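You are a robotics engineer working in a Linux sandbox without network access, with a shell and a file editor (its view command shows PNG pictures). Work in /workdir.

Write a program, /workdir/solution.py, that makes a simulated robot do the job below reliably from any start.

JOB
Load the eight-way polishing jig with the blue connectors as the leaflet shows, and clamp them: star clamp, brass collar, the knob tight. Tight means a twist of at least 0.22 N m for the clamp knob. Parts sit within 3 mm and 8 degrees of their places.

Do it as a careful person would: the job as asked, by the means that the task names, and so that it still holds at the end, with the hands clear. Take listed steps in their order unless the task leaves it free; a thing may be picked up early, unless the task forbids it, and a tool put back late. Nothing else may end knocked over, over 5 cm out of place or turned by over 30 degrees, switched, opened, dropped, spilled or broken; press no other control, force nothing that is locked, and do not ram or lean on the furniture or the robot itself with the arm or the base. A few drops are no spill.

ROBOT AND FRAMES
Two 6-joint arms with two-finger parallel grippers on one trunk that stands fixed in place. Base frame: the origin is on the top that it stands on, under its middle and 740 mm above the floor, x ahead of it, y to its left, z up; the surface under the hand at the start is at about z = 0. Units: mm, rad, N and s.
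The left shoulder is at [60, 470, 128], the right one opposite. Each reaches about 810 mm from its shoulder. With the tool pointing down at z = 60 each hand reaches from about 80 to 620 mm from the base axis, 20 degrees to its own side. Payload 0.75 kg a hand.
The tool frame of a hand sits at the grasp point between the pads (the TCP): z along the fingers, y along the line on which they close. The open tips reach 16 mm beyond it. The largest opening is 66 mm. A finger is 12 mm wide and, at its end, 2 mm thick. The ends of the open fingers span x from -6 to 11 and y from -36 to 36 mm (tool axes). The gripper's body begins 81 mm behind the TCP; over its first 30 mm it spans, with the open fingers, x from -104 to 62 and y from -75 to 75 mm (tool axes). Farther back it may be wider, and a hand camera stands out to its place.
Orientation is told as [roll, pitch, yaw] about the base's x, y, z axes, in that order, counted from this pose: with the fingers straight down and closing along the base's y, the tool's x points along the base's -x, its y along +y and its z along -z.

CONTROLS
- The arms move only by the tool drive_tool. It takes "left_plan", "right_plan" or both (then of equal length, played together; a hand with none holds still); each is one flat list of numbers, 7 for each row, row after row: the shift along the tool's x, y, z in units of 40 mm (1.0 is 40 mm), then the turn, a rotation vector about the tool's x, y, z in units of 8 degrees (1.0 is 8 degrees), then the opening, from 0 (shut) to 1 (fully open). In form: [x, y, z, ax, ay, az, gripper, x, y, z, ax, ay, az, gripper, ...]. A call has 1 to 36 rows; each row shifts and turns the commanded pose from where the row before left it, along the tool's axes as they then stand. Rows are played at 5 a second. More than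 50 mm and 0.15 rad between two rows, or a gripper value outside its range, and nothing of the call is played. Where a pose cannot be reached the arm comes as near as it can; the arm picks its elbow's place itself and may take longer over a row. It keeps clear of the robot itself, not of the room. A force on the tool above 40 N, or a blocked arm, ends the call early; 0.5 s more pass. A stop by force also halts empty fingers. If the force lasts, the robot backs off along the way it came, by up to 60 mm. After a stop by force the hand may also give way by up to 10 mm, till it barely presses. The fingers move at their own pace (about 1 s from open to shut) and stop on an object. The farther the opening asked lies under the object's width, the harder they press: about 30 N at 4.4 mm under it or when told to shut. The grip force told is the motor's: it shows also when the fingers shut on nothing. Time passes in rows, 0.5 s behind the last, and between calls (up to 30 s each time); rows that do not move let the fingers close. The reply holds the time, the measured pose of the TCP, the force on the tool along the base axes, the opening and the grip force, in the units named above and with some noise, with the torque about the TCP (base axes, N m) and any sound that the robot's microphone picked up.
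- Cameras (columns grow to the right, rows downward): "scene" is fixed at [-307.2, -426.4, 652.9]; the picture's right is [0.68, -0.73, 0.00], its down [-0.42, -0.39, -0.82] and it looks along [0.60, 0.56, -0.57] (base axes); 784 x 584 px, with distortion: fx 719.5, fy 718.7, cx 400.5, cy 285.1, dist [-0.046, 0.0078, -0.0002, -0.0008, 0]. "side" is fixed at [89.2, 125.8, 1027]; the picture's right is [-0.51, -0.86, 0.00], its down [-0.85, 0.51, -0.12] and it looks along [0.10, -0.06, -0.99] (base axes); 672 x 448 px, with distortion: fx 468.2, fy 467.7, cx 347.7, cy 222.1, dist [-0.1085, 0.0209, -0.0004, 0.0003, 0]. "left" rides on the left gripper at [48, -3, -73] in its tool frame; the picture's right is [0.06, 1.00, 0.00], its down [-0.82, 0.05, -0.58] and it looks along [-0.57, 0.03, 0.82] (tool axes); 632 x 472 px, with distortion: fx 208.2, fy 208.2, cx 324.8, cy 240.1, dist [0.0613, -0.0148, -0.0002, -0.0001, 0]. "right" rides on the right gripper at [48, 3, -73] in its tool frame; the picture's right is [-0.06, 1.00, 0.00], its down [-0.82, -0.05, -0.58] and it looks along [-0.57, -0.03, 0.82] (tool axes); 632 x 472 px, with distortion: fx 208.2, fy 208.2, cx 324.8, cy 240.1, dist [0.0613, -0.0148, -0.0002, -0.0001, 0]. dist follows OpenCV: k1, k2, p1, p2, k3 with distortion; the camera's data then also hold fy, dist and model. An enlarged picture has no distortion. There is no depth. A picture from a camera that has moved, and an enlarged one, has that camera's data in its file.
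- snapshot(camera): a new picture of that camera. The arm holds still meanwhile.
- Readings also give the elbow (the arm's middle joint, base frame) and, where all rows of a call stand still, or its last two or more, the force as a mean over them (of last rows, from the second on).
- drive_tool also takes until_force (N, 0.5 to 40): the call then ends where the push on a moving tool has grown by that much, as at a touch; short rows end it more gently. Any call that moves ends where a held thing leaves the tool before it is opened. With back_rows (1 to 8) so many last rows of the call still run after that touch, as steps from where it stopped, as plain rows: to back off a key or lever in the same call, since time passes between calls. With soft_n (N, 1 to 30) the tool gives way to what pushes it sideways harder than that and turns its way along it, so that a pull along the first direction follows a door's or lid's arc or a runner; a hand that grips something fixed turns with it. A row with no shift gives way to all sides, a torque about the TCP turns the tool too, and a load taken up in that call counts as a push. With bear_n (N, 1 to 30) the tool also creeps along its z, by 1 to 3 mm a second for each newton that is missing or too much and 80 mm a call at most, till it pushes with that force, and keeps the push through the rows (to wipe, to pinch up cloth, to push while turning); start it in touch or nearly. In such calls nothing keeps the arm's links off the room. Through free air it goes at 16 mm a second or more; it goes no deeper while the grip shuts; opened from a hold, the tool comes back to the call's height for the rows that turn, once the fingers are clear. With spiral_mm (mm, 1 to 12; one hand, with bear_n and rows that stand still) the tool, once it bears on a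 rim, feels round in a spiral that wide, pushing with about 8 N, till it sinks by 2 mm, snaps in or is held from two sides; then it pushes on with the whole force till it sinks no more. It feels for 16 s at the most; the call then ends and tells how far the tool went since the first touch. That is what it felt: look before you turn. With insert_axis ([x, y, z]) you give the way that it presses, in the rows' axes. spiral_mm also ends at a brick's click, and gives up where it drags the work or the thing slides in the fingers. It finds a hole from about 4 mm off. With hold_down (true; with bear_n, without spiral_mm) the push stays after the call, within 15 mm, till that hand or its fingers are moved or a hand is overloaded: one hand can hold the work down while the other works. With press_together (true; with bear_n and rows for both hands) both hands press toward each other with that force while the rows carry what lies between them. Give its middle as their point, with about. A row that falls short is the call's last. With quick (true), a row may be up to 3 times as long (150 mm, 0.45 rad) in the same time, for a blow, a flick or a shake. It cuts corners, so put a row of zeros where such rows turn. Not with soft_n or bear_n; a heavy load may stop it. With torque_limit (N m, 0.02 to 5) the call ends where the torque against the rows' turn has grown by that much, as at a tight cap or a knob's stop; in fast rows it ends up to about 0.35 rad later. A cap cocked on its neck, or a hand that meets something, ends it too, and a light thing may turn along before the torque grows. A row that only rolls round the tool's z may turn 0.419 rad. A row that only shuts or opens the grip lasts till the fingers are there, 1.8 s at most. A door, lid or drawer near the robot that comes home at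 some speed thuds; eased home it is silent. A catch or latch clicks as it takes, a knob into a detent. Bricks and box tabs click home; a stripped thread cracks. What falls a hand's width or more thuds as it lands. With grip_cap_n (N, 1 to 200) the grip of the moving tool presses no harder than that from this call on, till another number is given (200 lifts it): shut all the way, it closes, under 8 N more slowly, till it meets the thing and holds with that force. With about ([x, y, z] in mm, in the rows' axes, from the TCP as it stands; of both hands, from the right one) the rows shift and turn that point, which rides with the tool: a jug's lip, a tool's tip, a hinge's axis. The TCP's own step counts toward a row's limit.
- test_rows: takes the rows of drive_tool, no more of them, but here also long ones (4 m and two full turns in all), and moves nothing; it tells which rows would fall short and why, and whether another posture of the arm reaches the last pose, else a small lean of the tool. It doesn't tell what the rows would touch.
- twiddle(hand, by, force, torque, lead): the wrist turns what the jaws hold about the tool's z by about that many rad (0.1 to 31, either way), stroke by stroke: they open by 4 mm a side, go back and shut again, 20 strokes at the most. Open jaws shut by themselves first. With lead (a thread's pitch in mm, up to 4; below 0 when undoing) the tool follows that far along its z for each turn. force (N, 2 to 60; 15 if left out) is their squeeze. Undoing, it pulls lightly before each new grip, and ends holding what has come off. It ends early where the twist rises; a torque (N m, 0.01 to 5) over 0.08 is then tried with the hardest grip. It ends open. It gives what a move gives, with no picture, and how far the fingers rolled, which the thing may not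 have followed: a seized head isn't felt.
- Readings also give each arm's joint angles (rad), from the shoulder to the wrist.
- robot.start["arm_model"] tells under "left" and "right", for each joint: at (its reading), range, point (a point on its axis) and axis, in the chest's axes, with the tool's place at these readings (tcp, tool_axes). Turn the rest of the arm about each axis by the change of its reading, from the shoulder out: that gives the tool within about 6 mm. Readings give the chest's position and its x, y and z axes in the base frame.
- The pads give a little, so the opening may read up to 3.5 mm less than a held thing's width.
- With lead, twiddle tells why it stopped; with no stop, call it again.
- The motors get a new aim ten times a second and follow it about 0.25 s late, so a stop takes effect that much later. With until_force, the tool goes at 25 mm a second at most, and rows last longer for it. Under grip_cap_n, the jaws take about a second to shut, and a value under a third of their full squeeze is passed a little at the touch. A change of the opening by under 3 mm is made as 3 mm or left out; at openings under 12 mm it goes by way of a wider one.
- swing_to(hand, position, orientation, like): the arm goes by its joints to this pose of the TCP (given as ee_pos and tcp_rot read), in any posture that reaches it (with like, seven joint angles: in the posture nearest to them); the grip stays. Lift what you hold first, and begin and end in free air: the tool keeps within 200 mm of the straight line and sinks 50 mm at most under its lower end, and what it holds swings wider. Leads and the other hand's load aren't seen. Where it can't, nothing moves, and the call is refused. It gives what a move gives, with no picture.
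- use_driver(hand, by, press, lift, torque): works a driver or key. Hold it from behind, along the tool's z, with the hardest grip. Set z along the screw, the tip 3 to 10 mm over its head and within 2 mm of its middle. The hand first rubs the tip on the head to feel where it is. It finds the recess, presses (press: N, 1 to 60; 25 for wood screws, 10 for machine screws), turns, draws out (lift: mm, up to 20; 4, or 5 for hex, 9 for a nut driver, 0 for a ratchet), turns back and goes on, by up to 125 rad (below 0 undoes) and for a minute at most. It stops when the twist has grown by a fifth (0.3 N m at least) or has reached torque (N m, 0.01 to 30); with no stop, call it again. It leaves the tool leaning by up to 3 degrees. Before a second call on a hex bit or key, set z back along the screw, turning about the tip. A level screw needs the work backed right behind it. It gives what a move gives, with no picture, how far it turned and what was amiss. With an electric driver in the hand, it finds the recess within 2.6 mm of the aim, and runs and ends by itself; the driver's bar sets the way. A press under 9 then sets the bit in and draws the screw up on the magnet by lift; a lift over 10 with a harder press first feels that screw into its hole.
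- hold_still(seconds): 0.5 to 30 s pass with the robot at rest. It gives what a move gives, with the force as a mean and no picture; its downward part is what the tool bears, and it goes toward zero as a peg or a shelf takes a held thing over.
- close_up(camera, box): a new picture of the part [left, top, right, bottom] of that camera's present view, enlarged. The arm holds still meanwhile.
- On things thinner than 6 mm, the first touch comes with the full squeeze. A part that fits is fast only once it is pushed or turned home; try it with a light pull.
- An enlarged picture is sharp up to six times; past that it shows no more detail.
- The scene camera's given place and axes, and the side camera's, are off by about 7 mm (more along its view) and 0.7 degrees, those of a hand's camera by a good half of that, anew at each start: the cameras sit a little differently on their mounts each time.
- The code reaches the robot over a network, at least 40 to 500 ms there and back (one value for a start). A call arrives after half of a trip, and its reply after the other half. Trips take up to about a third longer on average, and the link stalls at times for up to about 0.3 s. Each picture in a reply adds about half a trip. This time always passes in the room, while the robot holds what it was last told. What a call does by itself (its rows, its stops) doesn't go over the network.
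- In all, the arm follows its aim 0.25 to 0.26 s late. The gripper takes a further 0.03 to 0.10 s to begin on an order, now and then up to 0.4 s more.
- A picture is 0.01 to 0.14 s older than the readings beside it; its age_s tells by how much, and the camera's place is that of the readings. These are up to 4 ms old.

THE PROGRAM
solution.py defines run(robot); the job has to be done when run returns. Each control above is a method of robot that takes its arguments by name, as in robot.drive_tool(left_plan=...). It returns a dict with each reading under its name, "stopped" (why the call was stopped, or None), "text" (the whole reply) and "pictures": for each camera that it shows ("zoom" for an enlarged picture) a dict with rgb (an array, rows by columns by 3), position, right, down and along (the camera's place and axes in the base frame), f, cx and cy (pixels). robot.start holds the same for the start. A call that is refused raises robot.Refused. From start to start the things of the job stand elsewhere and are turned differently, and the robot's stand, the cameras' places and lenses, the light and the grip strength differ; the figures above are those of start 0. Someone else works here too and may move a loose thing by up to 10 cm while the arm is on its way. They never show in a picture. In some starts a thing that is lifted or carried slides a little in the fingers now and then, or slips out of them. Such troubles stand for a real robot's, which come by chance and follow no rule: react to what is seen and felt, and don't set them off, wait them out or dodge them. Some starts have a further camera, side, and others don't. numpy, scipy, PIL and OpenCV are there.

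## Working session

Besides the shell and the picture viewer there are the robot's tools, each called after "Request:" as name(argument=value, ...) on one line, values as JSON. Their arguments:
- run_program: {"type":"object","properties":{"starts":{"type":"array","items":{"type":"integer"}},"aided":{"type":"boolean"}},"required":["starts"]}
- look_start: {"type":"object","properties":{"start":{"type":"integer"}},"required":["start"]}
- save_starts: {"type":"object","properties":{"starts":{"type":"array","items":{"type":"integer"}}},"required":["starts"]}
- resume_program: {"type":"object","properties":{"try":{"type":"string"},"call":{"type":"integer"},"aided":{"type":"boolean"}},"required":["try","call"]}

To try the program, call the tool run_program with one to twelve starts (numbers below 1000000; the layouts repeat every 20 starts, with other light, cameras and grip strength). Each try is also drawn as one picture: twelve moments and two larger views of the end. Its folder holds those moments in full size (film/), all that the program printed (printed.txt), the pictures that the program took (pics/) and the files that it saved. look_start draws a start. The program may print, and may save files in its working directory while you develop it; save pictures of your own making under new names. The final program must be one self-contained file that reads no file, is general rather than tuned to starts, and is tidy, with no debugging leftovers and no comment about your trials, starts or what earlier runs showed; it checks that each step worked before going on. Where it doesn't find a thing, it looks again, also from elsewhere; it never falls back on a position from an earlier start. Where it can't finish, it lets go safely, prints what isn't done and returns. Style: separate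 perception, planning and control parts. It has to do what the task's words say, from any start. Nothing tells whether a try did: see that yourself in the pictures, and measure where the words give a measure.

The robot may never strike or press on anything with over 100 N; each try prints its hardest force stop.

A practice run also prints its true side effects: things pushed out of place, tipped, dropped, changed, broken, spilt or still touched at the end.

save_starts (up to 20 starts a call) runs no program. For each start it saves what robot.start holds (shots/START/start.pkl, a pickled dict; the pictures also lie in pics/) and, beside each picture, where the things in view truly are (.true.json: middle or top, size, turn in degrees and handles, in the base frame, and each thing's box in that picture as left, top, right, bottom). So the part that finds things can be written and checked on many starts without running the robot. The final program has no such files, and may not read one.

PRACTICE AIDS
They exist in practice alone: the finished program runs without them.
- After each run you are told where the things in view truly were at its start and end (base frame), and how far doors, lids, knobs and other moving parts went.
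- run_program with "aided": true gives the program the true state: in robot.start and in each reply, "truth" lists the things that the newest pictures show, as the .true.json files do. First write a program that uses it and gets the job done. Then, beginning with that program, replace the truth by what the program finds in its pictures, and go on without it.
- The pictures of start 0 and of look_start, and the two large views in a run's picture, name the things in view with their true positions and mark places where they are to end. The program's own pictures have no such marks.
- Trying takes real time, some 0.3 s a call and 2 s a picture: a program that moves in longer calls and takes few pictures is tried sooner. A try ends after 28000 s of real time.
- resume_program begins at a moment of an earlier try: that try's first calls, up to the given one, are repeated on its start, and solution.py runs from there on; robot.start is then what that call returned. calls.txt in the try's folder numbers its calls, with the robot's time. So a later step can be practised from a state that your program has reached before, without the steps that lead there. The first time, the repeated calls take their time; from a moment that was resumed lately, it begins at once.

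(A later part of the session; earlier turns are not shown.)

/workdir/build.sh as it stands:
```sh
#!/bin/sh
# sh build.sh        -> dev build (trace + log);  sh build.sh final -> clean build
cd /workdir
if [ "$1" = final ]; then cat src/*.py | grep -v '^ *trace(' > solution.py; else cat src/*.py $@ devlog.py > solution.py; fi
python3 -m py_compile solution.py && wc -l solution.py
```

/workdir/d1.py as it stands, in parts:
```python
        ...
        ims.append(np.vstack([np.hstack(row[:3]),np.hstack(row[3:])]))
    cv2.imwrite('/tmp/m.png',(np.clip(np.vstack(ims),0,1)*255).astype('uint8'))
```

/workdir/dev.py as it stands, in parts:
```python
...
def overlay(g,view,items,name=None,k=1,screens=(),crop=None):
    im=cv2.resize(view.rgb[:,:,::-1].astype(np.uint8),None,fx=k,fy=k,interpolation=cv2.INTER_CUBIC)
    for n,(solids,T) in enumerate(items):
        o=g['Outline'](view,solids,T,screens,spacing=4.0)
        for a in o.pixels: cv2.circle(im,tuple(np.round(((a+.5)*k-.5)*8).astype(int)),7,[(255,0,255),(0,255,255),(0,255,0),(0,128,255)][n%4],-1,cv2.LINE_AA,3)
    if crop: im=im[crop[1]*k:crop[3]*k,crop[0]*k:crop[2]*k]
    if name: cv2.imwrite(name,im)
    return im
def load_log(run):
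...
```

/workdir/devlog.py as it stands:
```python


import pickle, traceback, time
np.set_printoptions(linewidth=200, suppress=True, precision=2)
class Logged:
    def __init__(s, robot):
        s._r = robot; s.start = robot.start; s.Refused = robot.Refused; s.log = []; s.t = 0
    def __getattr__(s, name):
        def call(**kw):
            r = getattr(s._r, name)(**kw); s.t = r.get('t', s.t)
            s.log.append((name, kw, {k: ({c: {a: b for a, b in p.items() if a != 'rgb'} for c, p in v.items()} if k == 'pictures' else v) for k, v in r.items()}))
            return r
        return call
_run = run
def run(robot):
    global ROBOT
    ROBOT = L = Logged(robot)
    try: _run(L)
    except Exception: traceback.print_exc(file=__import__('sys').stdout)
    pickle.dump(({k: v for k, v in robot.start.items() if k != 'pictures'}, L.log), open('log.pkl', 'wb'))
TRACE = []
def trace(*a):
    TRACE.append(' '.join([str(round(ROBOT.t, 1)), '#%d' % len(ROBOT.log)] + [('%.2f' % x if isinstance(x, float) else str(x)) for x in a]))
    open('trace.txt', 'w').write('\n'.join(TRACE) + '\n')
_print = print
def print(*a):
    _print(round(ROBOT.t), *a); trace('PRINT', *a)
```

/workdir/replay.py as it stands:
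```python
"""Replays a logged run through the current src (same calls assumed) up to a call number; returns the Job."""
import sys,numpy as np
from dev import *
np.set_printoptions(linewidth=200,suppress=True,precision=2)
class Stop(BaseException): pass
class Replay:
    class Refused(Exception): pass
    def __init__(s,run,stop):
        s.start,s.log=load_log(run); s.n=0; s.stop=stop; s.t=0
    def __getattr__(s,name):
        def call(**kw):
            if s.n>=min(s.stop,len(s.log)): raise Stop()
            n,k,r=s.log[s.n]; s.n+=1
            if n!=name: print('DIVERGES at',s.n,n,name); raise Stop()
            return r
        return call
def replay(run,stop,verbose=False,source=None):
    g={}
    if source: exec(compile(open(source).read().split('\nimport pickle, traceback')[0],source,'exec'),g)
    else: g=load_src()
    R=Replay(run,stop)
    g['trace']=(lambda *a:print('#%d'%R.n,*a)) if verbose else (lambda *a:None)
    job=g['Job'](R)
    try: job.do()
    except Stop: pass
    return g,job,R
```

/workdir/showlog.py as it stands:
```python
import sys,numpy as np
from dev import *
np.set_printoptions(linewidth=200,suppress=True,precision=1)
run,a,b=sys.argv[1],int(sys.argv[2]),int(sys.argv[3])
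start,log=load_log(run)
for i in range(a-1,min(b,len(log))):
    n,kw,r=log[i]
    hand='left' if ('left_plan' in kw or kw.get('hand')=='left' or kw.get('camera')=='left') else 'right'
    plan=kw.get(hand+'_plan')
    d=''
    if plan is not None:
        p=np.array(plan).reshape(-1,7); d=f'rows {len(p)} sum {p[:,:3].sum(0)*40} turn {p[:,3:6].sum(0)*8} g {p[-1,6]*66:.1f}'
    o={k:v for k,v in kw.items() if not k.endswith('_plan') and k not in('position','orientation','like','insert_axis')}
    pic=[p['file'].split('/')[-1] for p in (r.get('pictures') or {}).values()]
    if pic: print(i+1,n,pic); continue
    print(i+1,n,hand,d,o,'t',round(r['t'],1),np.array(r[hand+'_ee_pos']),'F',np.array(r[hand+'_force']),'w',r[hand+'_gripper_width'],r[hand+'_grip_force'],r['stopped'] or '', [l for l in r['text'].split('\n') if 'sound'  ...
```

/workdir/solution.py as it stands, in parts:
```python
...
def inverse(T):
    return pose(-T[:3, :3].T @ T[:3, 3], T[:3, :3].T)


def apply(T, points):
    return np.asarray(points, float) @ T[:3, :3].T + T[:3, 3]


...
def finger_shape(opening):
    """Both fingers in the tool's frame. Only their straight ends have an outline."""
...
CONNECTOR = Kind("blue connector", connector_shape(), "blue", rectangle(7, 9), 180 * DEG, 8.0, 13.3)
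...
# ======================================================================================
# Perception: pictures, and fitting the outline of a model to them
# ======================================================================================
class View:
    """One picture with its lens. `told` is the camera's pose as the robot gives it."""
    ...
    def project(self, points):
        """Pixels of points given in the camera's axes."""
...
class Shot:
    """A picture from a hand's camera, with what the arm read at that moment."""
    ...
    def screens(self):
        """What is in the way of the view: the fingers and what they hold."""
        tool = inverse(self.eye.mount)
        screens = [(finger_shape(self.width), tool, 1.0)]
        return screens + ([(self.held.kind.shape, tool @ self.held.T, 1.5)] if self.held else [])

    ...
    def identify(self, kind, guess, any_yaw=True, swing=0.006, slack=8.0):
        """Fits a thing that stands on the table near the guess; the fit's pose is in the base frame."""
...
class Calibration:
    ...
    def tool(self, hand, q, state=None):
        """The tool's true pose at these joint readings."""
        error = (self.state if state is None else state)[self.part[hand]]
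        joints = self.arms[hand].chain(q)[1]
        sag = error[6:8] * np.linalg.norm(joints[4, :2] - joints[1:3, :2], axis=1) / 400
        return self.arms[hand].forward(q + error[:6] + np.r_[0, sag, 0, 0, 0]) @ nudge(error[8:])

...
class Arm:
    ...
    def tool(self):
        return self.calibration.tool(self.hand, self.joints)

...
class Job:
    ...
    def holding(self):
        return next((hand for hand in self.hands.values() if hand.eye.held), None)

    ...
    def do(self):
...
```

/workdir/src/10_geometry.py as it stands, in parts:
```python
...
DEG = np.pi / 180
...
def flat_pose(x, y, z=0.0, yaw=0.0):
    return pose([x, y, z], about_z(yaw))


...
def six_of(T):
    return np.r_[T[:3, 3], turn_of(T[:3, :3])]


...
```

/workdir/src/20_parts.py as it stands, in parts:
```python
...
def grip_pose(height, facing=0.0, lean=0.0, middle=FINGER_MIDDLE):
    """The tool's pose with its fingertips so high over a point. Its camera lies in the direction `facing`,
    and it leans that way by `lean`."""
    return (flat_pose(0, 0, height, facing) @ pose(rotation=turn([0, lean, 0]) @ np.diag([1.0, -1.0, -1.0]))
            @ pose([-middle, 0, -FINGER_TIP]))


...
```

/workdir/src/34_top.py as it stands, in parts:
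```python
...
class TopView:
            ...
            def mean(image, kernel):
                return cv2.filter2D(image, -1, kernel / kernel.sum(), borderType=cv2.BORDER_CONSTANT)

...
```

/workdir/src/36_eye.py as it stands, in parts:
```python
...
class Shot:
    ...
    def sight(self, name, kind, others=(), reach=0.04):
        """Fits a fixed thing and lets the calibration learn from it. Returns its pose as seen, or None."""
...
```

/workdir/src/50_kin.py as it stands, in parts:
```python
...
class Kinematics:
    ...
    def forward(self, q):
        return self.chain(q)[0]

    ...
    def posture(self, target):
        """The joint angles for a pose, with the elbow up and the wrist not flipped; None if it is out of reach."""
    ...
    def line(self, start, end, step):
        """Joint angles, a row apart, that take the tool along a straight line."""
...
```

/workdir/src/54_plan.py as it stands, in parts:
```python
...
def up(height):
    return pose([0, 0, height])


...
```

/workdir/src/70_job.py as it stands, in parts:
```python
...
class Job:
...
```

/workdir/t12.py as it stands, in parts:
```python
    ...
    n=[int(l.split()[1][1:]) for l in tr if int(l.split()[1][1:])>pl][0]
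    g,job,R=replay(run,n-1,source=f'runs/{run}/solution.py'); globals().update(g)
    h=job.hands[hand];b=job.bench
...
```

```bash
cd /workdir
echo S1; grep -A14 "fetch star" runs/022_start1/trace.txt | head -16 | cut -c1-150; python3 - <<'EOF'
from dev import *
s,log=load_log('022_start1'); print(log[-12][2]['left_joint angles'],log[-12][2]['left_ee_pos'], s['arm_model']['left']['range']); print([r['text'][:400] for n,k,r in log[-14:] if n=='drive_tool'][1])
EOF
echo S8; grep -A12 "fetch clamp" runs/022_start8/trace.txt | head -14 | cut -c1-170; echo S10; grep -B14 "sticks" runs/022_start10/trace.txt | grep -v sight | head -24 | cut -c1-150;  echo S12; grep -A22 "fetch clamp" runs/022_start12/trace.txt | head -24 | cut -c1-150
```

```text
S1
534.6 #306 fetch star clamp {'right': np.float64(10008.68737276377), 'left': np.float64(9.682424830040205)} {'right': np.float64(5.28207186045082), 'l
540.5 #308 loose star clamp 0.93 136 [ 50.43 319.91  -1.58   0.     0.     0.56]
542.2 #310 loose star clamp 0.91 152 [ 50.6  319.43  -1.41  -0.     0.     0.56]
542.2 #310 align [  1.89   3.33 -34.47] [-1.51 -0.48  0.25]
543.9 #312 loose star clamp 0.94 164 [ 50.58 319.9   -1.42   0.     0.     0.56]
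543.9 #312 align [  4.05   3.34 -13.82] [-2.35 -0.71  0.69]
546.3 #314 loose star clamp 0.93 163 [ 50.57 319.75  -1.43   0.     0.     0.56]
546.3 #314 align [  4.54   4.07 -11.  ] [-1.84 -0.66  0.48]
548.8 #316 loose star clamp 0.94 163 [ 50.44 319.73  -1.57   0.     0.     0.56]
548.8 #316 align [  3.64   4.41 -10.85] [-1.83 -0.85  0.35]
551.3 #318 loose star clamp 0.91 159 [ 50.84 319.84  -1.57   0.     0.     0.56]
551.3 #318 align [  3.41   4.1  -11.28] [-1.85 -0.64  0.23]
553.7 #320 loose star clamp 0.94 163 [ 50.43 320.24  -1.82   0.     0.     0.56]
553.7 #320 align [  3.74   4.49 -10.25] [-1.73 -0.6   0.51]
556.1 #322 loose star clamp 0.94 164 [ 50.67 319.72  -1.42   0.     0.     0.56]
--
[1.611, -0.62, 0.0, 2.632, 0.01, 1.127, 1.693] [52.1, 324.2, 78.9] [[-3.05433, 3.05433], [-1.81514, 1.22173], [0.0, 0.0], [0.03491, 3.10669], [-3.05433, 3.05433], [-1.8326, 2.19911], [-3.05433, 3.05433]]
t: 642.5
left_ee_pos: [52.1, 324.2, 78.9]
left_tcp_rot: [-0.002, 0.009, 0.086]
left_force: [-0.9, -1.4, 4.5]
left_wrist_torque: [0.28, 0.11, 0.05]
left_gripper_width: 47.0
left_grip_force: 0.0
left_joint angles: [1.611, -0.62, 0.0, 2.632, 0.01, 1.127, 1.693]
left_elbow: [65.0, 596.0, 406.9]
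left hand out of reach, approached as far as the arm can: row 5 (row 5: the arm would meet the robot's body;
S8
660.1 #353 fetch clamp knob {'right': np.float64(109.39181454620257), 'left': np.float64(0.35374322139729114)} {'right': 10000.0, 'left': np.float64(0.3115472700044973)}
663.3 #355 loose clamp knob 0.41 16 [167.61  89.92   0.1    0.     0.     0.33]
663.3 #355 PRINT Trying again: the clamp knob is no longer where it was
671.6 #359 candidates clamp knob [(0.55, [166.0, 82.0]), (0.21, [250.0, 113.0])]
671.6 #359 fetch clamp knob {'right': np.float64(109.31520114313427), 'left': np.float64(0.3518026140719432)} {'right': 10000.0, 'left': np.float64(0.3115472700044973)}
676.8 #361 loose clamp knob 0.38 15 [168.05  90.73   0.27   0.    -0.     1.27]
676.8 #361 PRINT Trying again: the clamp knob is no longer where it was
684.9 #365 candidates clamp knob [(0.58, [166.0, 82.0]), (0.22, [246.0, 110.0])]
684.9 #365 fetch clamp knob {'right': np.float64(109.29628901292376), 'left': np.float64(0.35950989308968784)} {'right': 10000.0, 'left': np.float64(0.3115472700044973)}
689.8 #367 loose clamp knob 0.38 15 [168.28  89.76   0.27   0.    -0.     1.22]
689.8 #367 PRINT Trying again: the clamp knob is no longer where it was
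698.0 #371 candidates clamp knob [(0.55, [166.0, 82.0]), (0.21, [246.0, 110.0])]
698.0 #371 fetch clamp knob {'right': np.float64(109.27518304569332), 'left': np.float64(0.34860797332894017)} {'right': 10000.0, 'left': np.float64(0.3115472700044973)}
703.0 #373 loose clamp knob 0.33 13 [167.39  88.72  -0.23   0.    -0.     0.86]
S10
205.5 #124 align [-0.9  -0.05 -0.53] [-0.18  0.15 -0.11]
208.2 #126 align [-0.65  0.48  0.02] [-0.18 -0.24  0.08]
211.4 #128 foot [ 0.42  0.85 11.79] [ 0.1  -0.26  0.11] [-3.1 -5.2  8.1]
214.4 #130 foot [ 0.46  0.82 11.68] [ 0.09 -0.3   0.1 ] [-0.8 -2.2 10. ]
216.1 #132 foot [ 0.49  0.77 11.6 ] [ 0.1  -0.3   0.17] [-0.7  1.  13.6]
221.3 #134 foot [0.89 0.39 4.19] [ 0.31 -0.35  0.09] [ 5.6 10.4  4.3]
223.7 #136 foot [0.87 0.41 4.18] [ 0.4  -0.22  0.09] [1.2 2.3 7.5]
223.7 #136 PRINT Trying again: the blue connector sticks 4 mm over its place
235.6 #140 held blue connector 0.60 67 0.67 70 [-0.06  0.26 -0.09  0.01  0.   -0.01] [-0.31  0.02 -0.64  0.    0.03 -0.01]
235.6 #141 align [1.4  0.31 0.86] [-0.3   0.19  0.02]
238.6 #143 align [ 0.88 -0.08 -1.58] [ 0.03  0.02 -0.1 ]
241.8 #145 foot [1.17 0.35 3.85] [-0.26 -0.23 -0.18] [ 2.6  3.7 10.6]
244.2 #147 foot [1.2  0.28 3.85] [-0.3  -0.27 -0.21] [1.6 3.5 9.4]
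245.9 #149 foot [1.36 0.07 3.84] [-0.32 -0.3  -0.19] [ 2.1  4.6 13.2]
263.0 #151 foot [ 1.91 -0.21  3.7 ] [-0.25  0.6  -1.05] [-10.7 -23.4  12. ]
263.0 #151 PRINT Trying again: the blue connector sticks 4 mm over its place
270.1 #155 held blue connector 0.64 67 0.73 73 [-0.58 -0.05 -0.05 -0.    0.02  0.01] [-0.74 -0.23 -0.37 -0.01  0.04  0.  ]
270.1 #156 align [1.21 1.16 3.1 ] [-0.02  1.04  0.68]
273.1 #158 align [-0.43 -0.66 -2.74] [0.26 0.26 0.12]
276.2 #160 foot [ 1.11 -0.21  3.63] [-0.16  0.18 -0.08] [0.7 4.2 9.2]
278.6 #162 foot [ 1.14 -0.21  3.63] [-0.18  0.16 -0.08] [0.8 3.  8. ]
280.3 #164 foot [ 1.27 -0.22  3.63] [-0.23  0.13 -0.11] [ 1.5  5.3 14.2]
297.5 #166 foot [1.39 0.37 3.53] [ 0.54  0.73 -1.91] [ -7.9 -23.1  12.7]
297.5 #166 PRINT Trying again: the blue connector sticks 4 mm over its place
S12
743.1 #369 fetch clamp knob {'right': np.float64(69.66719107215987), 'left': np.float64(10070.049661034991)} {'right': np.float64(3.8160465524017666),
751.9 #372 loose clamp knob 0.97 37 [ 117.42 -348.45    1.77    0.     -0.      0.52]
756.4 #374 loose clamp knob 0.89 34 [ 119.02 -348.49    2.74    0.     -0.      0.51]
756.4 #374 align [  1.23  -2.08 -47.43] [-0.69  0.22  1.02]
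758.1 #376 loose clamp knob 0.89 34 [ 119.2  -348.35    2.99    0.      0.      0.51]
758.1 #376 align [  2.13  -2.7  -40.56] [-1.09  0.27  0.51]
760.1 #378 loose clamp knob 0.91 40 [ 119.15 -347.84    3.34    0.      0.      0.51]
760.1 #378 align [  2.1   -5.08 -33.74] [-2.4  1.  -0.8]
762.4 #380 loose clamp knob 0.96 46 [ 119.22 -348.2     2.94   -0.      0.      0.5 ]
762.4 #380 align [  1.89  -8.63 -33.19] [-3.29  1.23 -0.48]
764.6 #382 loose clamp knob 0.92 45 [ 119.33 -348.28    3.02    0.      0.      0.51]
764.6 #382 align [  1.44  -9.57 -31.81] [-3.68  1.41 -1.16]
766.8 #384 loose clamp knob 0.96 49 [ 119.49 -347.81    3.17    0.      0.      0.51]
766.8 #384 align [  1.56  -9.94 -29.93] [-3.92  1.33 -1.33]
769.1 #386 loose clamp knob 0.92 49 [ 119.17 -348.19    2.75   -0.      0.      0.51]
769.1 #386 align [  2.17 -10.13 -28.42] [-3.83  1.55 -1.03]
771.3 #387 PRINT Trying again: the right hand does not come to rest at its place
775.5 #389 fetch clamp knob {'right': np.float64(75.17197237786834), 'left': np.float64(10075.5500204781)} {'right': np.float64(3.8160465524017666), '
780.3 #391 loose clamp knob 0.97 37 [ 117.65 -347.93    3.42    0.     -0.      0.51]
783.5 #393 loose clamp knob 0.94 67 [ 117.8  -348.94    1.71   -0.      0.      0.5 ]
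783.5 #393 align [-4.97  6.05  3.28] [-1.07 -0.44  0.74]
786.4 #395 loose clamp knob 0.97 68 [ 118.19 -348.06    1.81    0.     -0.      0.5 ]
786.4 #395 align [-0.17  0.59  0.59] [-0.05  0.12  0.03]
788.5 #397 loose clamp knob 0.96 67 [ 118.07 -348.28    1.46   -0.      0.      0.51]
```

```bash
cd /workdir && for s in 10 11; do echo S$s; grep -E "held blue|foot|PRINT|plan|stands" runs/022_start$s/trace.txt | awk '/plan/{n++} (n>=3&&n<=3)||(n==4&&'$s'==11)' | cut -c1-150 | head -14; done; python3 - <<'EOF'
from dev import *
s,log=load_log('022_start10')
for n,k,r in log[110:116]:
    if 'truth' in r: print(n,[t for t in r['truth'] if 'connector' in t['name'] and t['centre'][2]>50][:1] if isinstance(r['truth'],list) else str(r['truth'])[:600])
EOF
```

```text
S10
179.3 #107 plan right 0.00 rack 1 [ 235.08 -241.71] 6
196.6 #119 held blue connector 0.87 84 0.87 84 [-1.71 -0.19  0.14 -0.01  0.01  0.01] [-1.66 -0.19  0.28 -0.01  0.01  0.02]
202.7 #121 held blue connector 0.51 49 0.82 90 [ 0.25  0.32  0.12  0.01 -0.   -0.01] [ 1.83  0.12  4.12  0.01  0.   -0.01]
211.4 #128 foot [ 0.42  0.85 11.79] [ 0.1  -0.26  0.11] [-3.1 -5.2  8.1]
214.4 #130 foot [ 0.46  0.82 11.68] [ 0.09 -0.3   0.1 ] [-0.8 -2.2 10. ]
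216.1 #132 foot [ 0.49  0.77 11.6 ] [ 0.1  -0.3   0.17] [-0.7  1.  13.6]
221.3 #134 foot [0.89 0.39 4.19] [ 0.31 -0.35  0.09] [ 5.6 10.4  4.3]
223.7 #136 foot [0.87 0.41 4.18] [ 0.4  -0.22  0.09] [1.2 2.3 7.5]
223.7 #136 PRINT Trying again: the blue connector sticks 4 mm over its place
235.6 #140 held blue connector 0.60 67 0.67 70 [-0.06  0.26 -0.09  0.01  0.   -0.01] [-0.31  0.02 -0.64  0.    0.03 -0.01]
241.8 #145 foot [1.17 0.35 3.85] [-0.26 -0.23 -0.18] [ 2.6  3.7 10.6]
244.2 #147 foot [1.2  0.28 3.85] [-0.3  -0.27 -0.21] [1.6 3.5 9.4]
245.9 #149 foot [1.36 0.07 3.84] [-0.32 -0.3  -0.19] [ 2.1  4.6 13.2]
263.0 #151 foot [ 1.91 -0.21  3.7 ] [-0.25  0.6  -1.05] [-10.7 -23.4  12. ]
S11
195.7 #107 plan right 0.00 rack 1 [ 242.15 -245.69] 6
214.5 #119 held blue connector 0.86 77 0.85 77 [-1.38 -0.01  0.1   0.    0.    0.  ] [-1.37 -0.02  0.18  0.    0.    0.01]
221.1 #121 held blue connector 0.51 45 0.84 84 [ 0.17  0.24  0.1   0.   -0.   -0.01] [ 1.5  -0.08  3.96  0.    0.03 -0.01]
233.2 #130 foot [-0.87 -0.11 12.39] [0.12 0.38 0.2 ] [-2.1 -3.1  8.7]
235.2 #132 foot [-0.58  0.19 11.99] [0.21 0.34 0.16] [ 1.9  3.8 12.2]
243.4 #134 foot [ 1.71 -0.57  3.84] [0.02 0.09 0.07] [-4.1 -8.  -2.1]
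246.0 #136 foot [0.71 0.23 3.69] [0.45 0.59 0.05] [0.2 1.8 6.3]
246.0 #136 PRINT Trying again: the blue connector sticks 4 mm over its place
258.5 #140 held blue connector 0.69 68 0.82 74 [-0.42  0.36 -0.21  0.01  0.01 -0.01] [-1.19  0.33 -2.63  0.   -0.01 -0.01]
270.9 #149 foot [ 0.69 -0.1   3.53] [ 0.01 -0.3  -0.1 ] [1.6 1.7 7. ]
273.5 #151 foot [ 0.7  -0.11  3.55] [-0.01 -0.29 -0.1 ] [0.8 3.5 9. ]
275.6 #153 foot [ 0.83 -0.15  3.53] [-0.05 -0.33 -0.11] [ 1.9  4.  12.1]
292.9 #155 foot [1.2  0.15 3.5 ] [ 0.15 -1.35  1.05] [ 8.  21.9  4.4]
292.9 #155 PRINT Trying again: the blue connector sticks 4 mm over its place
drive_tool []
snapshot []
drive_tool []
snapshot []
drive_tool []
snapshot []
```

```bash
cd /workdir && cat > t13.py <<'EOF'
from replay import *
ims=[]
for run,n in (('022_start10',119),('022_start10',121),('022_start11',121)):
    g,job,R=replay(run,n-1,source=f'runs/{run}/solution.py'); globals().update(g)
    h=job.holding(); before=h.eye.held.T
    g,job,R=replay(run,n,source=f'runs/{run}/solution.py'); h=job.holding(); after=h.eye.held.T
    v=View(R.log[n-1][2]['pictures']['zoom']); tool=inverse(h.eye.mount)
    print(v.rgb.shape,v.focal)
    ims.append(overlay(g,v,[(CONNECTOR.shape,tool@before),(CONNECTOR.shape,tool@after)],None,3,[(finger_shape(h.arm.width),tool,0.2)],[240,170,400,440]))
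cv2.imwrite('/tmp/m.png',np.hstack(ims))
EOF
python3 t13.py
```

```text
Traceback (most recent call last):
  File "/workdir/t13.py", line 6, in <module>
    g,job,R=replay(run,n,source=f'runs/{run}/solution.py'); h=job.holding(); after=h.eye.held.T
            ~~~~~~^^^^^^^^^^^^^^^^^^^^^^^^^^^^^^^^^^^^^^^^
  File "/workdir/replay.py", line 19, in replay
    if source: exec(compile(open(source).read().split('\nimport pickle, traceback')[0],source,'exec'),g)
                            ~~~~^^^^^^^^
FileNotFoundError: [Errno 2] No such file or directory: 'runs/<function run at 0x7ff64dffda80>/solution.py'
```

View /tmp/m.png

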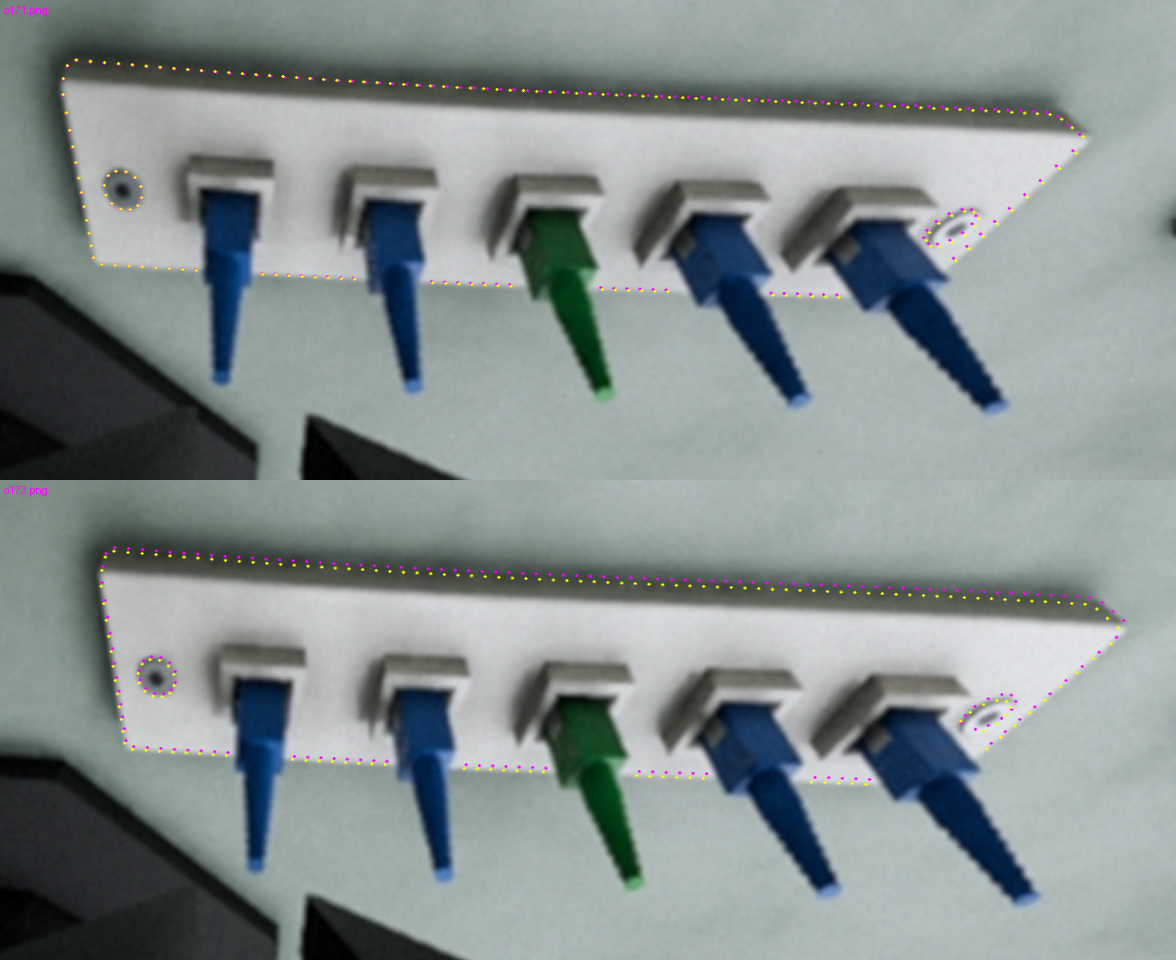

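```bash
cd /workdir && rm /tmp/m.png; sed -i 's/    return g,job,R/    g.pop("run"); return g,job,R/' replay.py && python3 t13.py && ls -la /tmp/m.png
```

```text
(472, 632, 3) [512.3 512.3]
(472, 632, 3) [512.3 512.3]
(472, 632, 3) [512.3 512.3]
-rw-r--r-- 1 agent agent 1155090 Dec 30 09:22 /tmp/m.png
```

View /tmp/m.png

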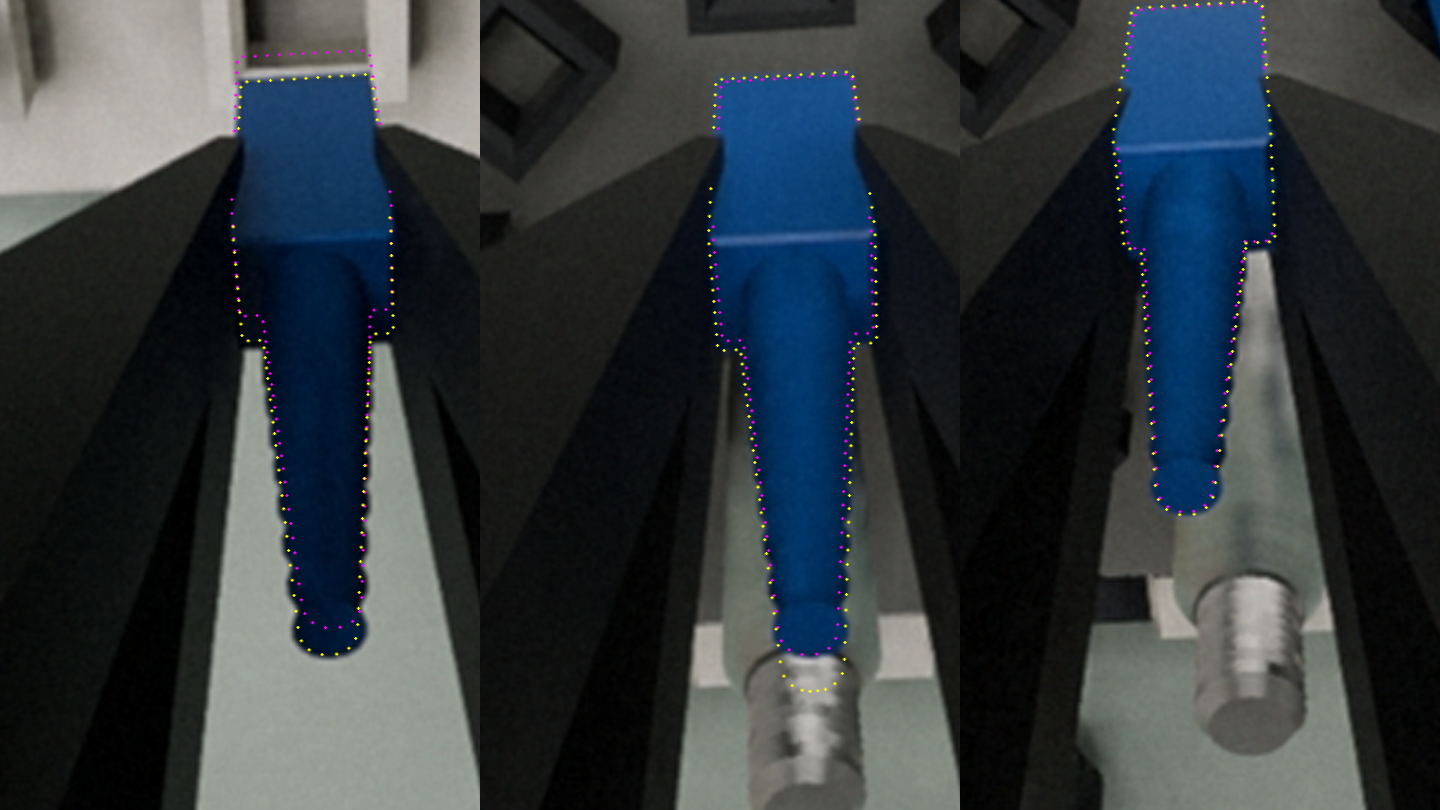

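```bash
cd /workdir && cat > stats.py <<'EOF'
import sys,re,glob,numpy as np
np.set_printoptions(linewidth=200,suppress=True,precision=2)
def nums(l): return [float(x) for x in re.findall(r'-?\d+\.?\d*(?:e-?\d+)?',l)]
seated=[];first=[];stands=[];sight={}
for f in sorted(sum([glob.glob(f'runs/{p}_*/trace.txt') for p in sys.argv[1:]],[])):
    L=open(f).read().split('\n'); kind=None; feet=[]; al=None; nheld=0
    for l in L:
        w=l.split(' ',2)
        if len(w)<3: continue
        t=w[2]
        if t.startswith('held'):
            kind=t.split()[2]; v=nums(t); nheld+=1
            if (np.abs(v[4:7]).max()>(1.0 if nheld>1 else 2.8) or v[0]<0.42 or np.abs(v[7:10]).max()>.07): print(f[5:-10],nheld,l[:170])
        if t.startswith('align') and not feet: al=nums(t)
        if t.startswith('foot'): feet.append(nums(t))
        if t.startswith('let go'):
            if feet and kind=='connector': seated.append(feet[-1][:3]); first.append([-al[0],-al[1],*feet[0][:3],len(feet)])
            feet=[]; nheld=0
        if t.startswith('stands'): stands.append(nums(t)[:5])
        if t.startswith('sight') and int(w[1][1:])>22: sight.setdefault(t.split()[1],[]).append(nums(t.split(' ',3 if 'rack' in t else 2)[-1])[:2])
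s=np.array(seated);f=np.array(first);st=np.array(stands)
print('seated',len(s),s.mean(0),s.std(0),'z range',np.sort(s[:,2])[[0,1,2,-3,-2,-1]])
print('first try ok',(f[:,4]<3.5).mean(),'stuck at rim:',f[f[:,4]>6.3][:,2:5].round(1).tolist(),'mid',f[(f[:,4]>3.5)&(f[:,4]<=6.3)][:,2:].round(1).tolist())
print('stands',np.sort(st[:,0])[:5],np.sort(st[:,1])[:5],st[:,2:].std(0))
for k,v in sight.items(): print(k,np.sort(np.array(v)[:,0])[[0,1,2,10]],np.sort(np.array(v)[:,1])[[0,1,2,10]])
EOF
python3 stats.py 022; grep -B8 -A14 "held thing left" runs/022_start12/trace.txt | grep -v "sight\|align" | cut -c1-170
```

```text
022_start11 2 545.3 #305 held blue connector 0.65 86 0.77 88 [ 1.76 -0.03 -0.74 -0.   -0.03  0.  ] [ 0.55 -0.1  -2.75 -0.01 -0.06  0.  ]
022_start3 1 319.5 #184 held blue connector 0.40 55 0.52 69 [-0.3   0.4  -0.07  0.01  0.01  0.  ] [-2.11 -0.09  1.64 -0.    0.04 -0.01]
022_start4 1 344.4 #163 held blue connector 0.40 52 0.58 70 [-1.15  0.13  0.69  0.01 -0.01 -0.01] [-3.52  0.02 -1.61  0.01  0.   -0.  ]
022_start6 6 821.7 #421 held clamp knob 0.48 86 0.51 90 [ 0.02  1.41 -0.39  0.02  0.02  0.08] [ 0.14  1.11 -0.68  0.01  0.01  0.1 ]
022_start8 2 736.6 #388 held clamp knob 0.49 91 0.50 93 [ 0.04  0.17 -0.08  0.01  0.   -0.1 ] [ 0.02  0.22 -0.06  0.01  0.01 -0.1 ]
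seated 80 [-0.6  -0.09  0.47] [0.87 0.48 1.14] z range [-2.35 -1.52 -1.44  3.24  3.3   3.48]
first try ok 0.4875 stuck at rim: [[-1.1, 0.1, 8.0], [-0.2, 1.4, 8.1], [-0.0, 0.6, 11.0], [-1.4, -0.9, 8.0], [0.4, 0.8, 11.8], [-0.6, 0.3, 6.4], [0.0, -1.2, 6.8], [-0.2, -1.3, 6.7], [-1.3, 0.0, 7.4], [-0.9, -0.5, 7.3], [-0.9, -0.1, 12.4], [-0.6, 0.5, 7.1], [0.5, -0.6, 10.5], [-0.2, -1.7, 11.0], [-0.8, -0.5, 7.6], [0.1, 0.6, 7.6], [-0.6, 0.6, 6.5], [0.2, -0.4, 8.8], [-0.4, 0.5, 6.7], [-0.9, 1.2, 7.0], [0.0, -0.5, 8.9], [-0.6, -0.3, 7.4], [-0.8, 0.7, 8.1], [-1.4, -0.6, 7.7], [-1.0, 0.5, 7.0], [-0.6, 0.0, 7.6], [-1.2, -1.0, 8.0], [0.0, -0.7, 7.3], [-0.5, 0.7, 9.0], [-0.4, 0.8, 7.2], [1.2, -0.2, 8.0], [-0.6, -0.9, 8.5], [-0.4, 0.3, 8.3], [0.1, -0.4, 8.7], [-0.3, 0.4, 6.9], [-0.2, -0.5, 6.7]] mid [[-0.6, 0.3, 6.3, 2.0], [-1.6, 0.9, 5.4, 4.0], [-2.8, -1.4, 3.9, 3.0], [-0.8, 0.2, 4.0, 3.0], [-0.6, -0.0, 4.7, 2.0]]
stands [0.44 0.48 0.51 0.54 0.59] [20. 20. 22. 24. 24.] [0.35 0.4  0.06]
jig [0.47 0.49 0.51 0.58] [109. 111. 113. 139.]
rack [0.56 0.61 0.62 0.64] [86. 90. 92. 97.]
625.0 #318 let go 42.20 [254.17  -4.14  77.81]
629.1 #319 fetch brass collar {'right': np.float64(8.459368915032872), 'left': np.float64(4.649580578987251)} {'right': np.float64(3.4438529168952092), 'left': np.float64
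635.1 #321 loose brass collar 0.44 15 [134.7   65.98  -0.37  -0.     0.     0.01]
638.2 #323 loose brass collar 0.89 48 [136.59  67.15  -4.    -0.     0.     0.01]
641.0 #325 loose brass collar 0.84 57 [136.68  66.65  -3.9    0.    -0.     0.  ]
644.2 #327 loose brass collar 0.89 62 [136.6   66.92  -2.5    0.    -0.     0.02]
649.2 #329 PRINT Trying again: the left arm was stopped in row 7 (left hand): the held thing left the tool; the commanded pose is now the measured one
659.9 #332 PRINT Trying again: the brass collar is not in the left hand
674.2 #337 candidates brass collar [(0.53, [135.0, 68.0])]
677.0 #339 candidates brass collar [(0.53, [135.0, 68.0])]
680.4 #341 candidates brass collar [(0.53, [135.0, 68.0]), (0.42, [134.0, 70.0])]
680.4 #341 fetch brass collar {'right': np.float64(8.579952534537457), 'left': np.float64(4.647637551551414)} {'right': np.float64(3.4438529168952092), 'left': np.float64
695.3 #344 loose brass collar 0.41 14 [134.84  68.27  -0.29  -0.     0.     0.  ]
695.3 #344 PRINT Trying again: the brass collar is no longer where it was
702.7 #348 candidates brass collar [(0.99, [135.0, 69.0])]
702.7 #348 fetch brass collar {'right': np.float64(8.666482961063942), 'left': np.float64(4.647369202002138)} {'right': np.float64(3.4438529168952092), 'left': np.float64
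706.7 #350 loose brass collar 0.44 15 [134.81  67.88  -0.34  -0.     0.     0.  ]
709.8 #352 loose brass collar 0.84 48 [137.35  68.77  -3.82  -0.     0.     0.03]
712.6 #354 loose brass collar 0.87 59 [136.92  69.09  -4.18   0.     0.     0.02]
```

```bash
cd /workdir && rm -f /tmp/m.png; python3 showlog.py 022_start12 326 332 | cut -c1-180; cat > t14.py <<'EOF'
from replay import *
ims=[]
for r,n,kind in (('022_start12',321,'COLLAR'),('022_start12',323,'COLLAR'),('022_start12',327,'COLLAR'),('022_start8',355,'KNOB')):
    g,job,R=replay(r,n-1,source=f'runs/{r}/solution.py'); globals().update(g); kind=g[kind]
    h=job.hands['left']; shot=Shot(h.eye,R.log[n-1][2]['pictures']['left'])
    guess=job.bench.loose[kind]; fit=shot.identify(kind,guess,True,slack=8 if n in(321,355) else 3)
    c=shot.view.project(apply(inverse(shot.camera),guess[:3,3][None]+[0,0,6]))[0].astype(int)
    ims.append(overlay(g,shot.view,[(kind.shape,inverse(shot.camera)@fit.T)],None,4,shot.screens(),[c[0]-45,c[1]-50,c[0]+45,c[1]+50]))
cv2.imwrite('/tmp/m.png',np.hstack(ims))
EOF
python3 t14.py; ls /tmp/m.png
```

```text
326 drive_tool left rows 9 sum [ 1.2  0.2 24.6] turn [-0.1  0.   0.2] g 50.5 {} t 644.2 [143.1  69.5  16.9] F [ 1.  -0.1  4.3] w 50.0 0.1  
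327 snapshot ['370_left.png']
328 drive_tool left rows 3 sum [0. 0. 0.] turn [0. 0. 0.] g 0.0 {} t 646.7 [142.4  70.4  16.2] F [ 0.3 -2.6  7.9] w 31.2 25.0  
329 drive_tool left rows 8 sum [  0.9  -6.2 -41.9] turn [ 1.8  0.5 -0.1] g 0.0 {} t 649.2 [143.6  69.9  44.2] F [-0.8  0.3 -0.7] w 0.0 15.5 stopped in row 7 (left hand): the held t
330 swing_to left  {'hand': 'left'} t 650.2 [143.6  69.9  44.2] F [ 0.4 -2.2 -0.8] w 0.0 15.0  
331 drive_tool left rows 11 sum [ -0.4  -3.6 -52.8] turn [ 1.   0.2 -0.1] g 0.0 {} t 653.4 [143.9  69.5  89.7] F [ 1.3 -2.1 -6.9] w 0.0 15.4  
332 drive_tool left rows 27 sum [-117.1  -30.3  -20.7] turn [-2.3 -1.  95.9] g 0.0 {} t 659.9 [257.2  -4.3 125.5] F [ 0.7 -2.   4.5] w 0.0 15.1  
/tmp/m.png
```

View /tmp/m.png

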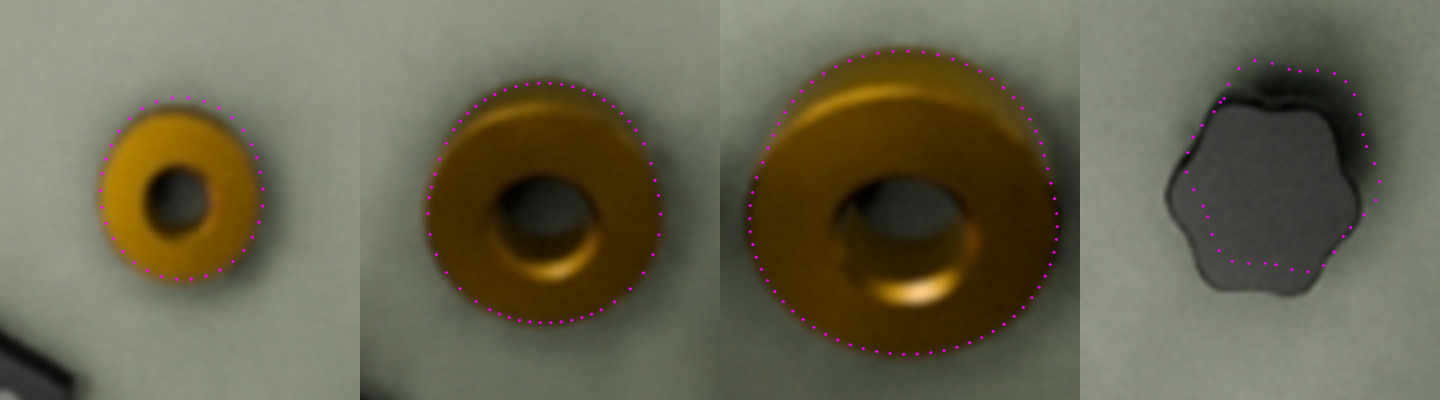

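```bash
cd /workdir && cat > x10.py <<'EOF'


def run(robot):
    job = Job(robot); arm = job.hands['left'].arm; K = arm.kinematics
    def test(T):
        q = K.posture(T)
        if q is None: return None
        hi = K.posture(up(130) @ T)
        path = K.line(arm.aim, hi, 200)[3::4] + [hi, q]
        poses = [K.forward(x) for x in [arm.aim] + path]
        plan = [float(x) for a, b in zip(poses, poses[1:]) for x in (*(six_of(inverse(a) @ b) / np.repeat([40, 8 * DEG], 3)), 0.8)]
        return robot.test_rows(left_plan=plan)
    for T in (flat_pose(60, 340) @ grip_pose(7, -90 * DEG), flat_pose(300, 340) @ grip_pose(7, np.pi)):
        r = test(T); _print({k: v for k, v in r.items() if not k.startswith(('left_', 'right_', 'chest', 'truth'))})
    ok = test(T)['text']
    for centre, radii, bearings in (((60, 470), (110, 130, 150, 170, 190, 210), (-90, -45)), ((0, 0), (100, 130, 160), (45, 0))):
        for b in bearings:
            for rad in radii:
                p = np.array(centre) + rad * np.array([np.cos(b * DEG), np.sin(b * DEG)])
                row = ''
                for f in range(0, 360, 30):
                    r = test(flat_pose(*p) @ grip_pose(5, (b + f) * DEG))
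                    row += ' ' if r is None else 'B' if 'body' in r['text'] else '.' if 'short' not in r['text'].split('\n')[0] or r['text'][:25] == ok[:25] else 'x'
                _print(centre, b, rad, row)
EOF
sh build.sh x10.py
```

```text
1706 solution.py
```

Request:
run_program(starts=[1], aided=true)

```text
start 1: the program ran to its end; ended at 53 s after 219 calls; force stops 0; side effects: none; picture: runs/023_start1/film.png
truly, at the start (base frame, mm): unpolished connector middle [190.0, 279.0, 36.0], turned -90.0 degrees; unpolished connector middle [190.0, 247.0, 36.0], turned -90.0 degrees; unpolished connector middle [190.0, 183.0, 36.0], turned -90.0 degrees; unpolished connector middle [190.0, 151.0, 36.0], turned -90.0 degrees; unpolished connector middle [190.0, -151.0, 36.0], turned -90.0 degrees; unpolished connector middle [190.0, -215.0, 36.0], turned -90.0 degrees; unpolished connector middle [190.0, -247.0, 36.0], turned -90.0 degrees; unpolished connector middle [190.0, -279.0, 36.0], turned -90.0 degrees; star clamp middle [44.0, 319.0, 17.0], turned 122.0 degrees; brass collar middle [263.0, -235.0, 6.0], turned -140.0 degrees; clamp knob middle [309.0, -172.0, 10.0], turned -51.0 degrees; leaflet middle [538.0, -72.0, 133.0], turned -96.0 degrees; eight-way polishing jig middle [255.0, 0.0, 56.0], turned -90.0 degrees; unpolished connector middle [190.0, -183.0, 36.0], turned -90.0 degrees; unpolished connector middle [190.0, 215.0, 36.0], turned -90.0 degrees
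truly, at the end (base frame, mm): unpolished connector middle [190.0, 279.0, 36.0], turned -90.0 degrees; unpolished connector middle [190.0, 247.0, 36.0], turned -90.0 degrees; unpolished connector middle [190.0, 183.0, 36.0], turned -90.0 degrees; unpolished connector middle [190.0, 151.0, 36.0], turned -90.0 degrees; unpolished connector middle [190.0, -151.0, 36.0], turned -90.0 degrees; unpolished connector middle [190.0, -215.0, 36.0], turned -90.0 degrees; unpolished connector middle [190.0, -247.0, 36.0], turned -90.0 degrees; unpolished connector middle [190.0, -279.0, 36.0], turned -90.0 degrees; star clamp middle [44.0, 319.0, 17.0], turned 122.0 degrees; brass collar middle [263.0, -235.0, 6.0], turned -140.0 degrees; clamp knob middle [309.0, -172.0, 10.0], turned -51.0 degrees; leaflet middle [538.0, -72.0, 133.0], turned -96.0 degrees; eight-way polishing jig middle [255.0, 0.0, 56.0], turned -90.0 degrees; unpolished connector middle [190.0, -183.0, 36.0], turned -90.0 degrees; unpolished connector middle [190.0, 215.0, 36.0], turned -90.0 degrees
{'stopped': None, 'text': 'left hand would fall short: row 7, 8 (row 7: joint 6 at its end (1 is at the shoulder); short by 8.0 mm and 0.035 rad; no clear posture reaches the last pose from here; it does with the tool turned by [0.192, 0.192, 0.0] rad about the base axes)', 'left hand would fall short': 'row 7, 8 (row 7: joint 6 at its end (1 is at the shoulder); short by 8.0 mm and 0.035 rad; no clear posture reaches the last pose from here; it does with the tool turned by [0.192, 0.192, 0.0] rad about the base axes)', 'pictures': {}}
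{'stopped': None, 'text': 'every row is in reach', 'every row is in reach': '', 'pictures': {}}
(60, 470) -90 110 xBBBBBBBBBBB
(60, 470) -90 130 xBBBBBBBBBBB
(60, 470) -90 150 xBBBBB..BBBB
(60, 470) -90 170 x.BBB.....B.
(60, 470) -90 190 x...........
(60, 470) -90 210 x...........
(60, 470) -45 110 xBBBBBBBBBBB
(60, 470) -45 130 xBBBBB.BBBBB
(60, 470) -45 150 xBBBB..BBBBB
(60, 470) -45 170 x.BBB...BBB.
(60, 470) -45 190 x...........
(60, 470) -45 210 x...........
(0, 0) 45 100 B.BBB...BBBB
(0, 0) 45 130 ............
(0, 0) 45 160 ............
(0, 0) 0 100 B.B.......B.
(0, 0) 0 130 ............
(0, 0) 0 160 ............
```

```bash
cd /workdir
cat > mkset.py <<'EOF'
import replay as rp
from replay import *
import sys,pickle
def go(r):
    g={}; src=f'/workdir/runs/{r}/solution.py'
    exec(compile(open(src).read().split('\nimport pickle, traceback')[0],src,'exec'),g)
    R=Replay(r,10000); g['trace']=lambda *a:None; g['print']=lambda *a:None
    carries=[];loose=[];cur={}
    Eye,Hand,Shot=g['Eye'],g['Hand'],g['Shot']; inverse=g['inverse']
    o1=Eye.see_held
    def see_held(s):
        prior=s.held.T; kind=s.held.kind.name; ok=o1(s)
        cur.setdefault('looks',[]).append(dict(pic=dict(R.log[R.n-1][2]['pictures']['zoom']),mount=s.mount,width=s.arm.width,prior=prior,n=R.n)); cur['kind']=kind
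        return ok
    Eye.see_held=see_held
    o2=Hand.height_over
    def height_over(s,place):
        cur['seat']=inverse(s.arm.tool)@place; cur.setdefault('feet',[]).append((R.n,cur['seat'],s.eye.held.T)); return o2(s,place)
    Hand.height_over=height_over
    o3=Hand.let_go
    def let_go(s,*a):
        carries.append(dict(cur,run=r)); cur.clear(); return o3(s,*a)
    Hand.let_go=let_go
    o5=Hand.close_on
    def close_on(s,*a): cur.clear(); return o5(s,*a)
    Hand.close_on=close_on
    o4=Hand.see_loose
    def see_loose(s,kind,any_yaw=False,slack=3.0):
        guess=s.bench.loose[kind]
        try: return o4(s,kind,any_yaw,slack)
        finally: loose.append(dict(run=r,n=R.n,kind=kind.name,far=any_yaw,guess=guess,pic=dict(R.log[R.n-1][2]['pictures'][s.name]),mount=s.eye.mount,width=s.arm.width,tool=s.arm.tool))
    Hand.see_loose=see_loose
    try: g['Job'](R).do()
    except (Stop,Exception) as e: print(r,R.n,len(R.log),type(e).__name__)
    pickle.dump((carries,loose),open(f'sets/{r}.pkl','wb'))
for r in sys.argv[1:]: go(r)
EOF
mkdir -p sets; export OMP_NUM_THREADS=1; time (ls runs | grep -E "^02[12]_" | xargs -P2 -n1 python3 mkset.py)
```

```text
021_start3 196 197 GiveUp
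022_start1 401 402 GiveUp
DIVERGES at 432 swing_to drive_tool
022_start10 432 477 Stop
DIVERGES at 433 swing_to drive_tool
022_start11 433 489 Stop
022_start12 456 457 GiveUp
DIVERGES at 401 swing_to drive_tool
022_start3 401 441 Stop
DIVERGES at 394 swing_to drive_tool
022_start4 394 440 Stop
DIVERGES at 388 swing_to drive_tool
022_start6 388 430 Stop
DIVERGES at 393 swing_to drive_tool
022_start7 393 445 Stop
DIVERGES at 397 swing_to drive_tool
022_start8 397 399 Stop
DIVERGES at 354 swing_to drive_tool
022_start9 354 396 Stop
real	4m12.936s
user	8m0.332s
sys	0m5.813s
```

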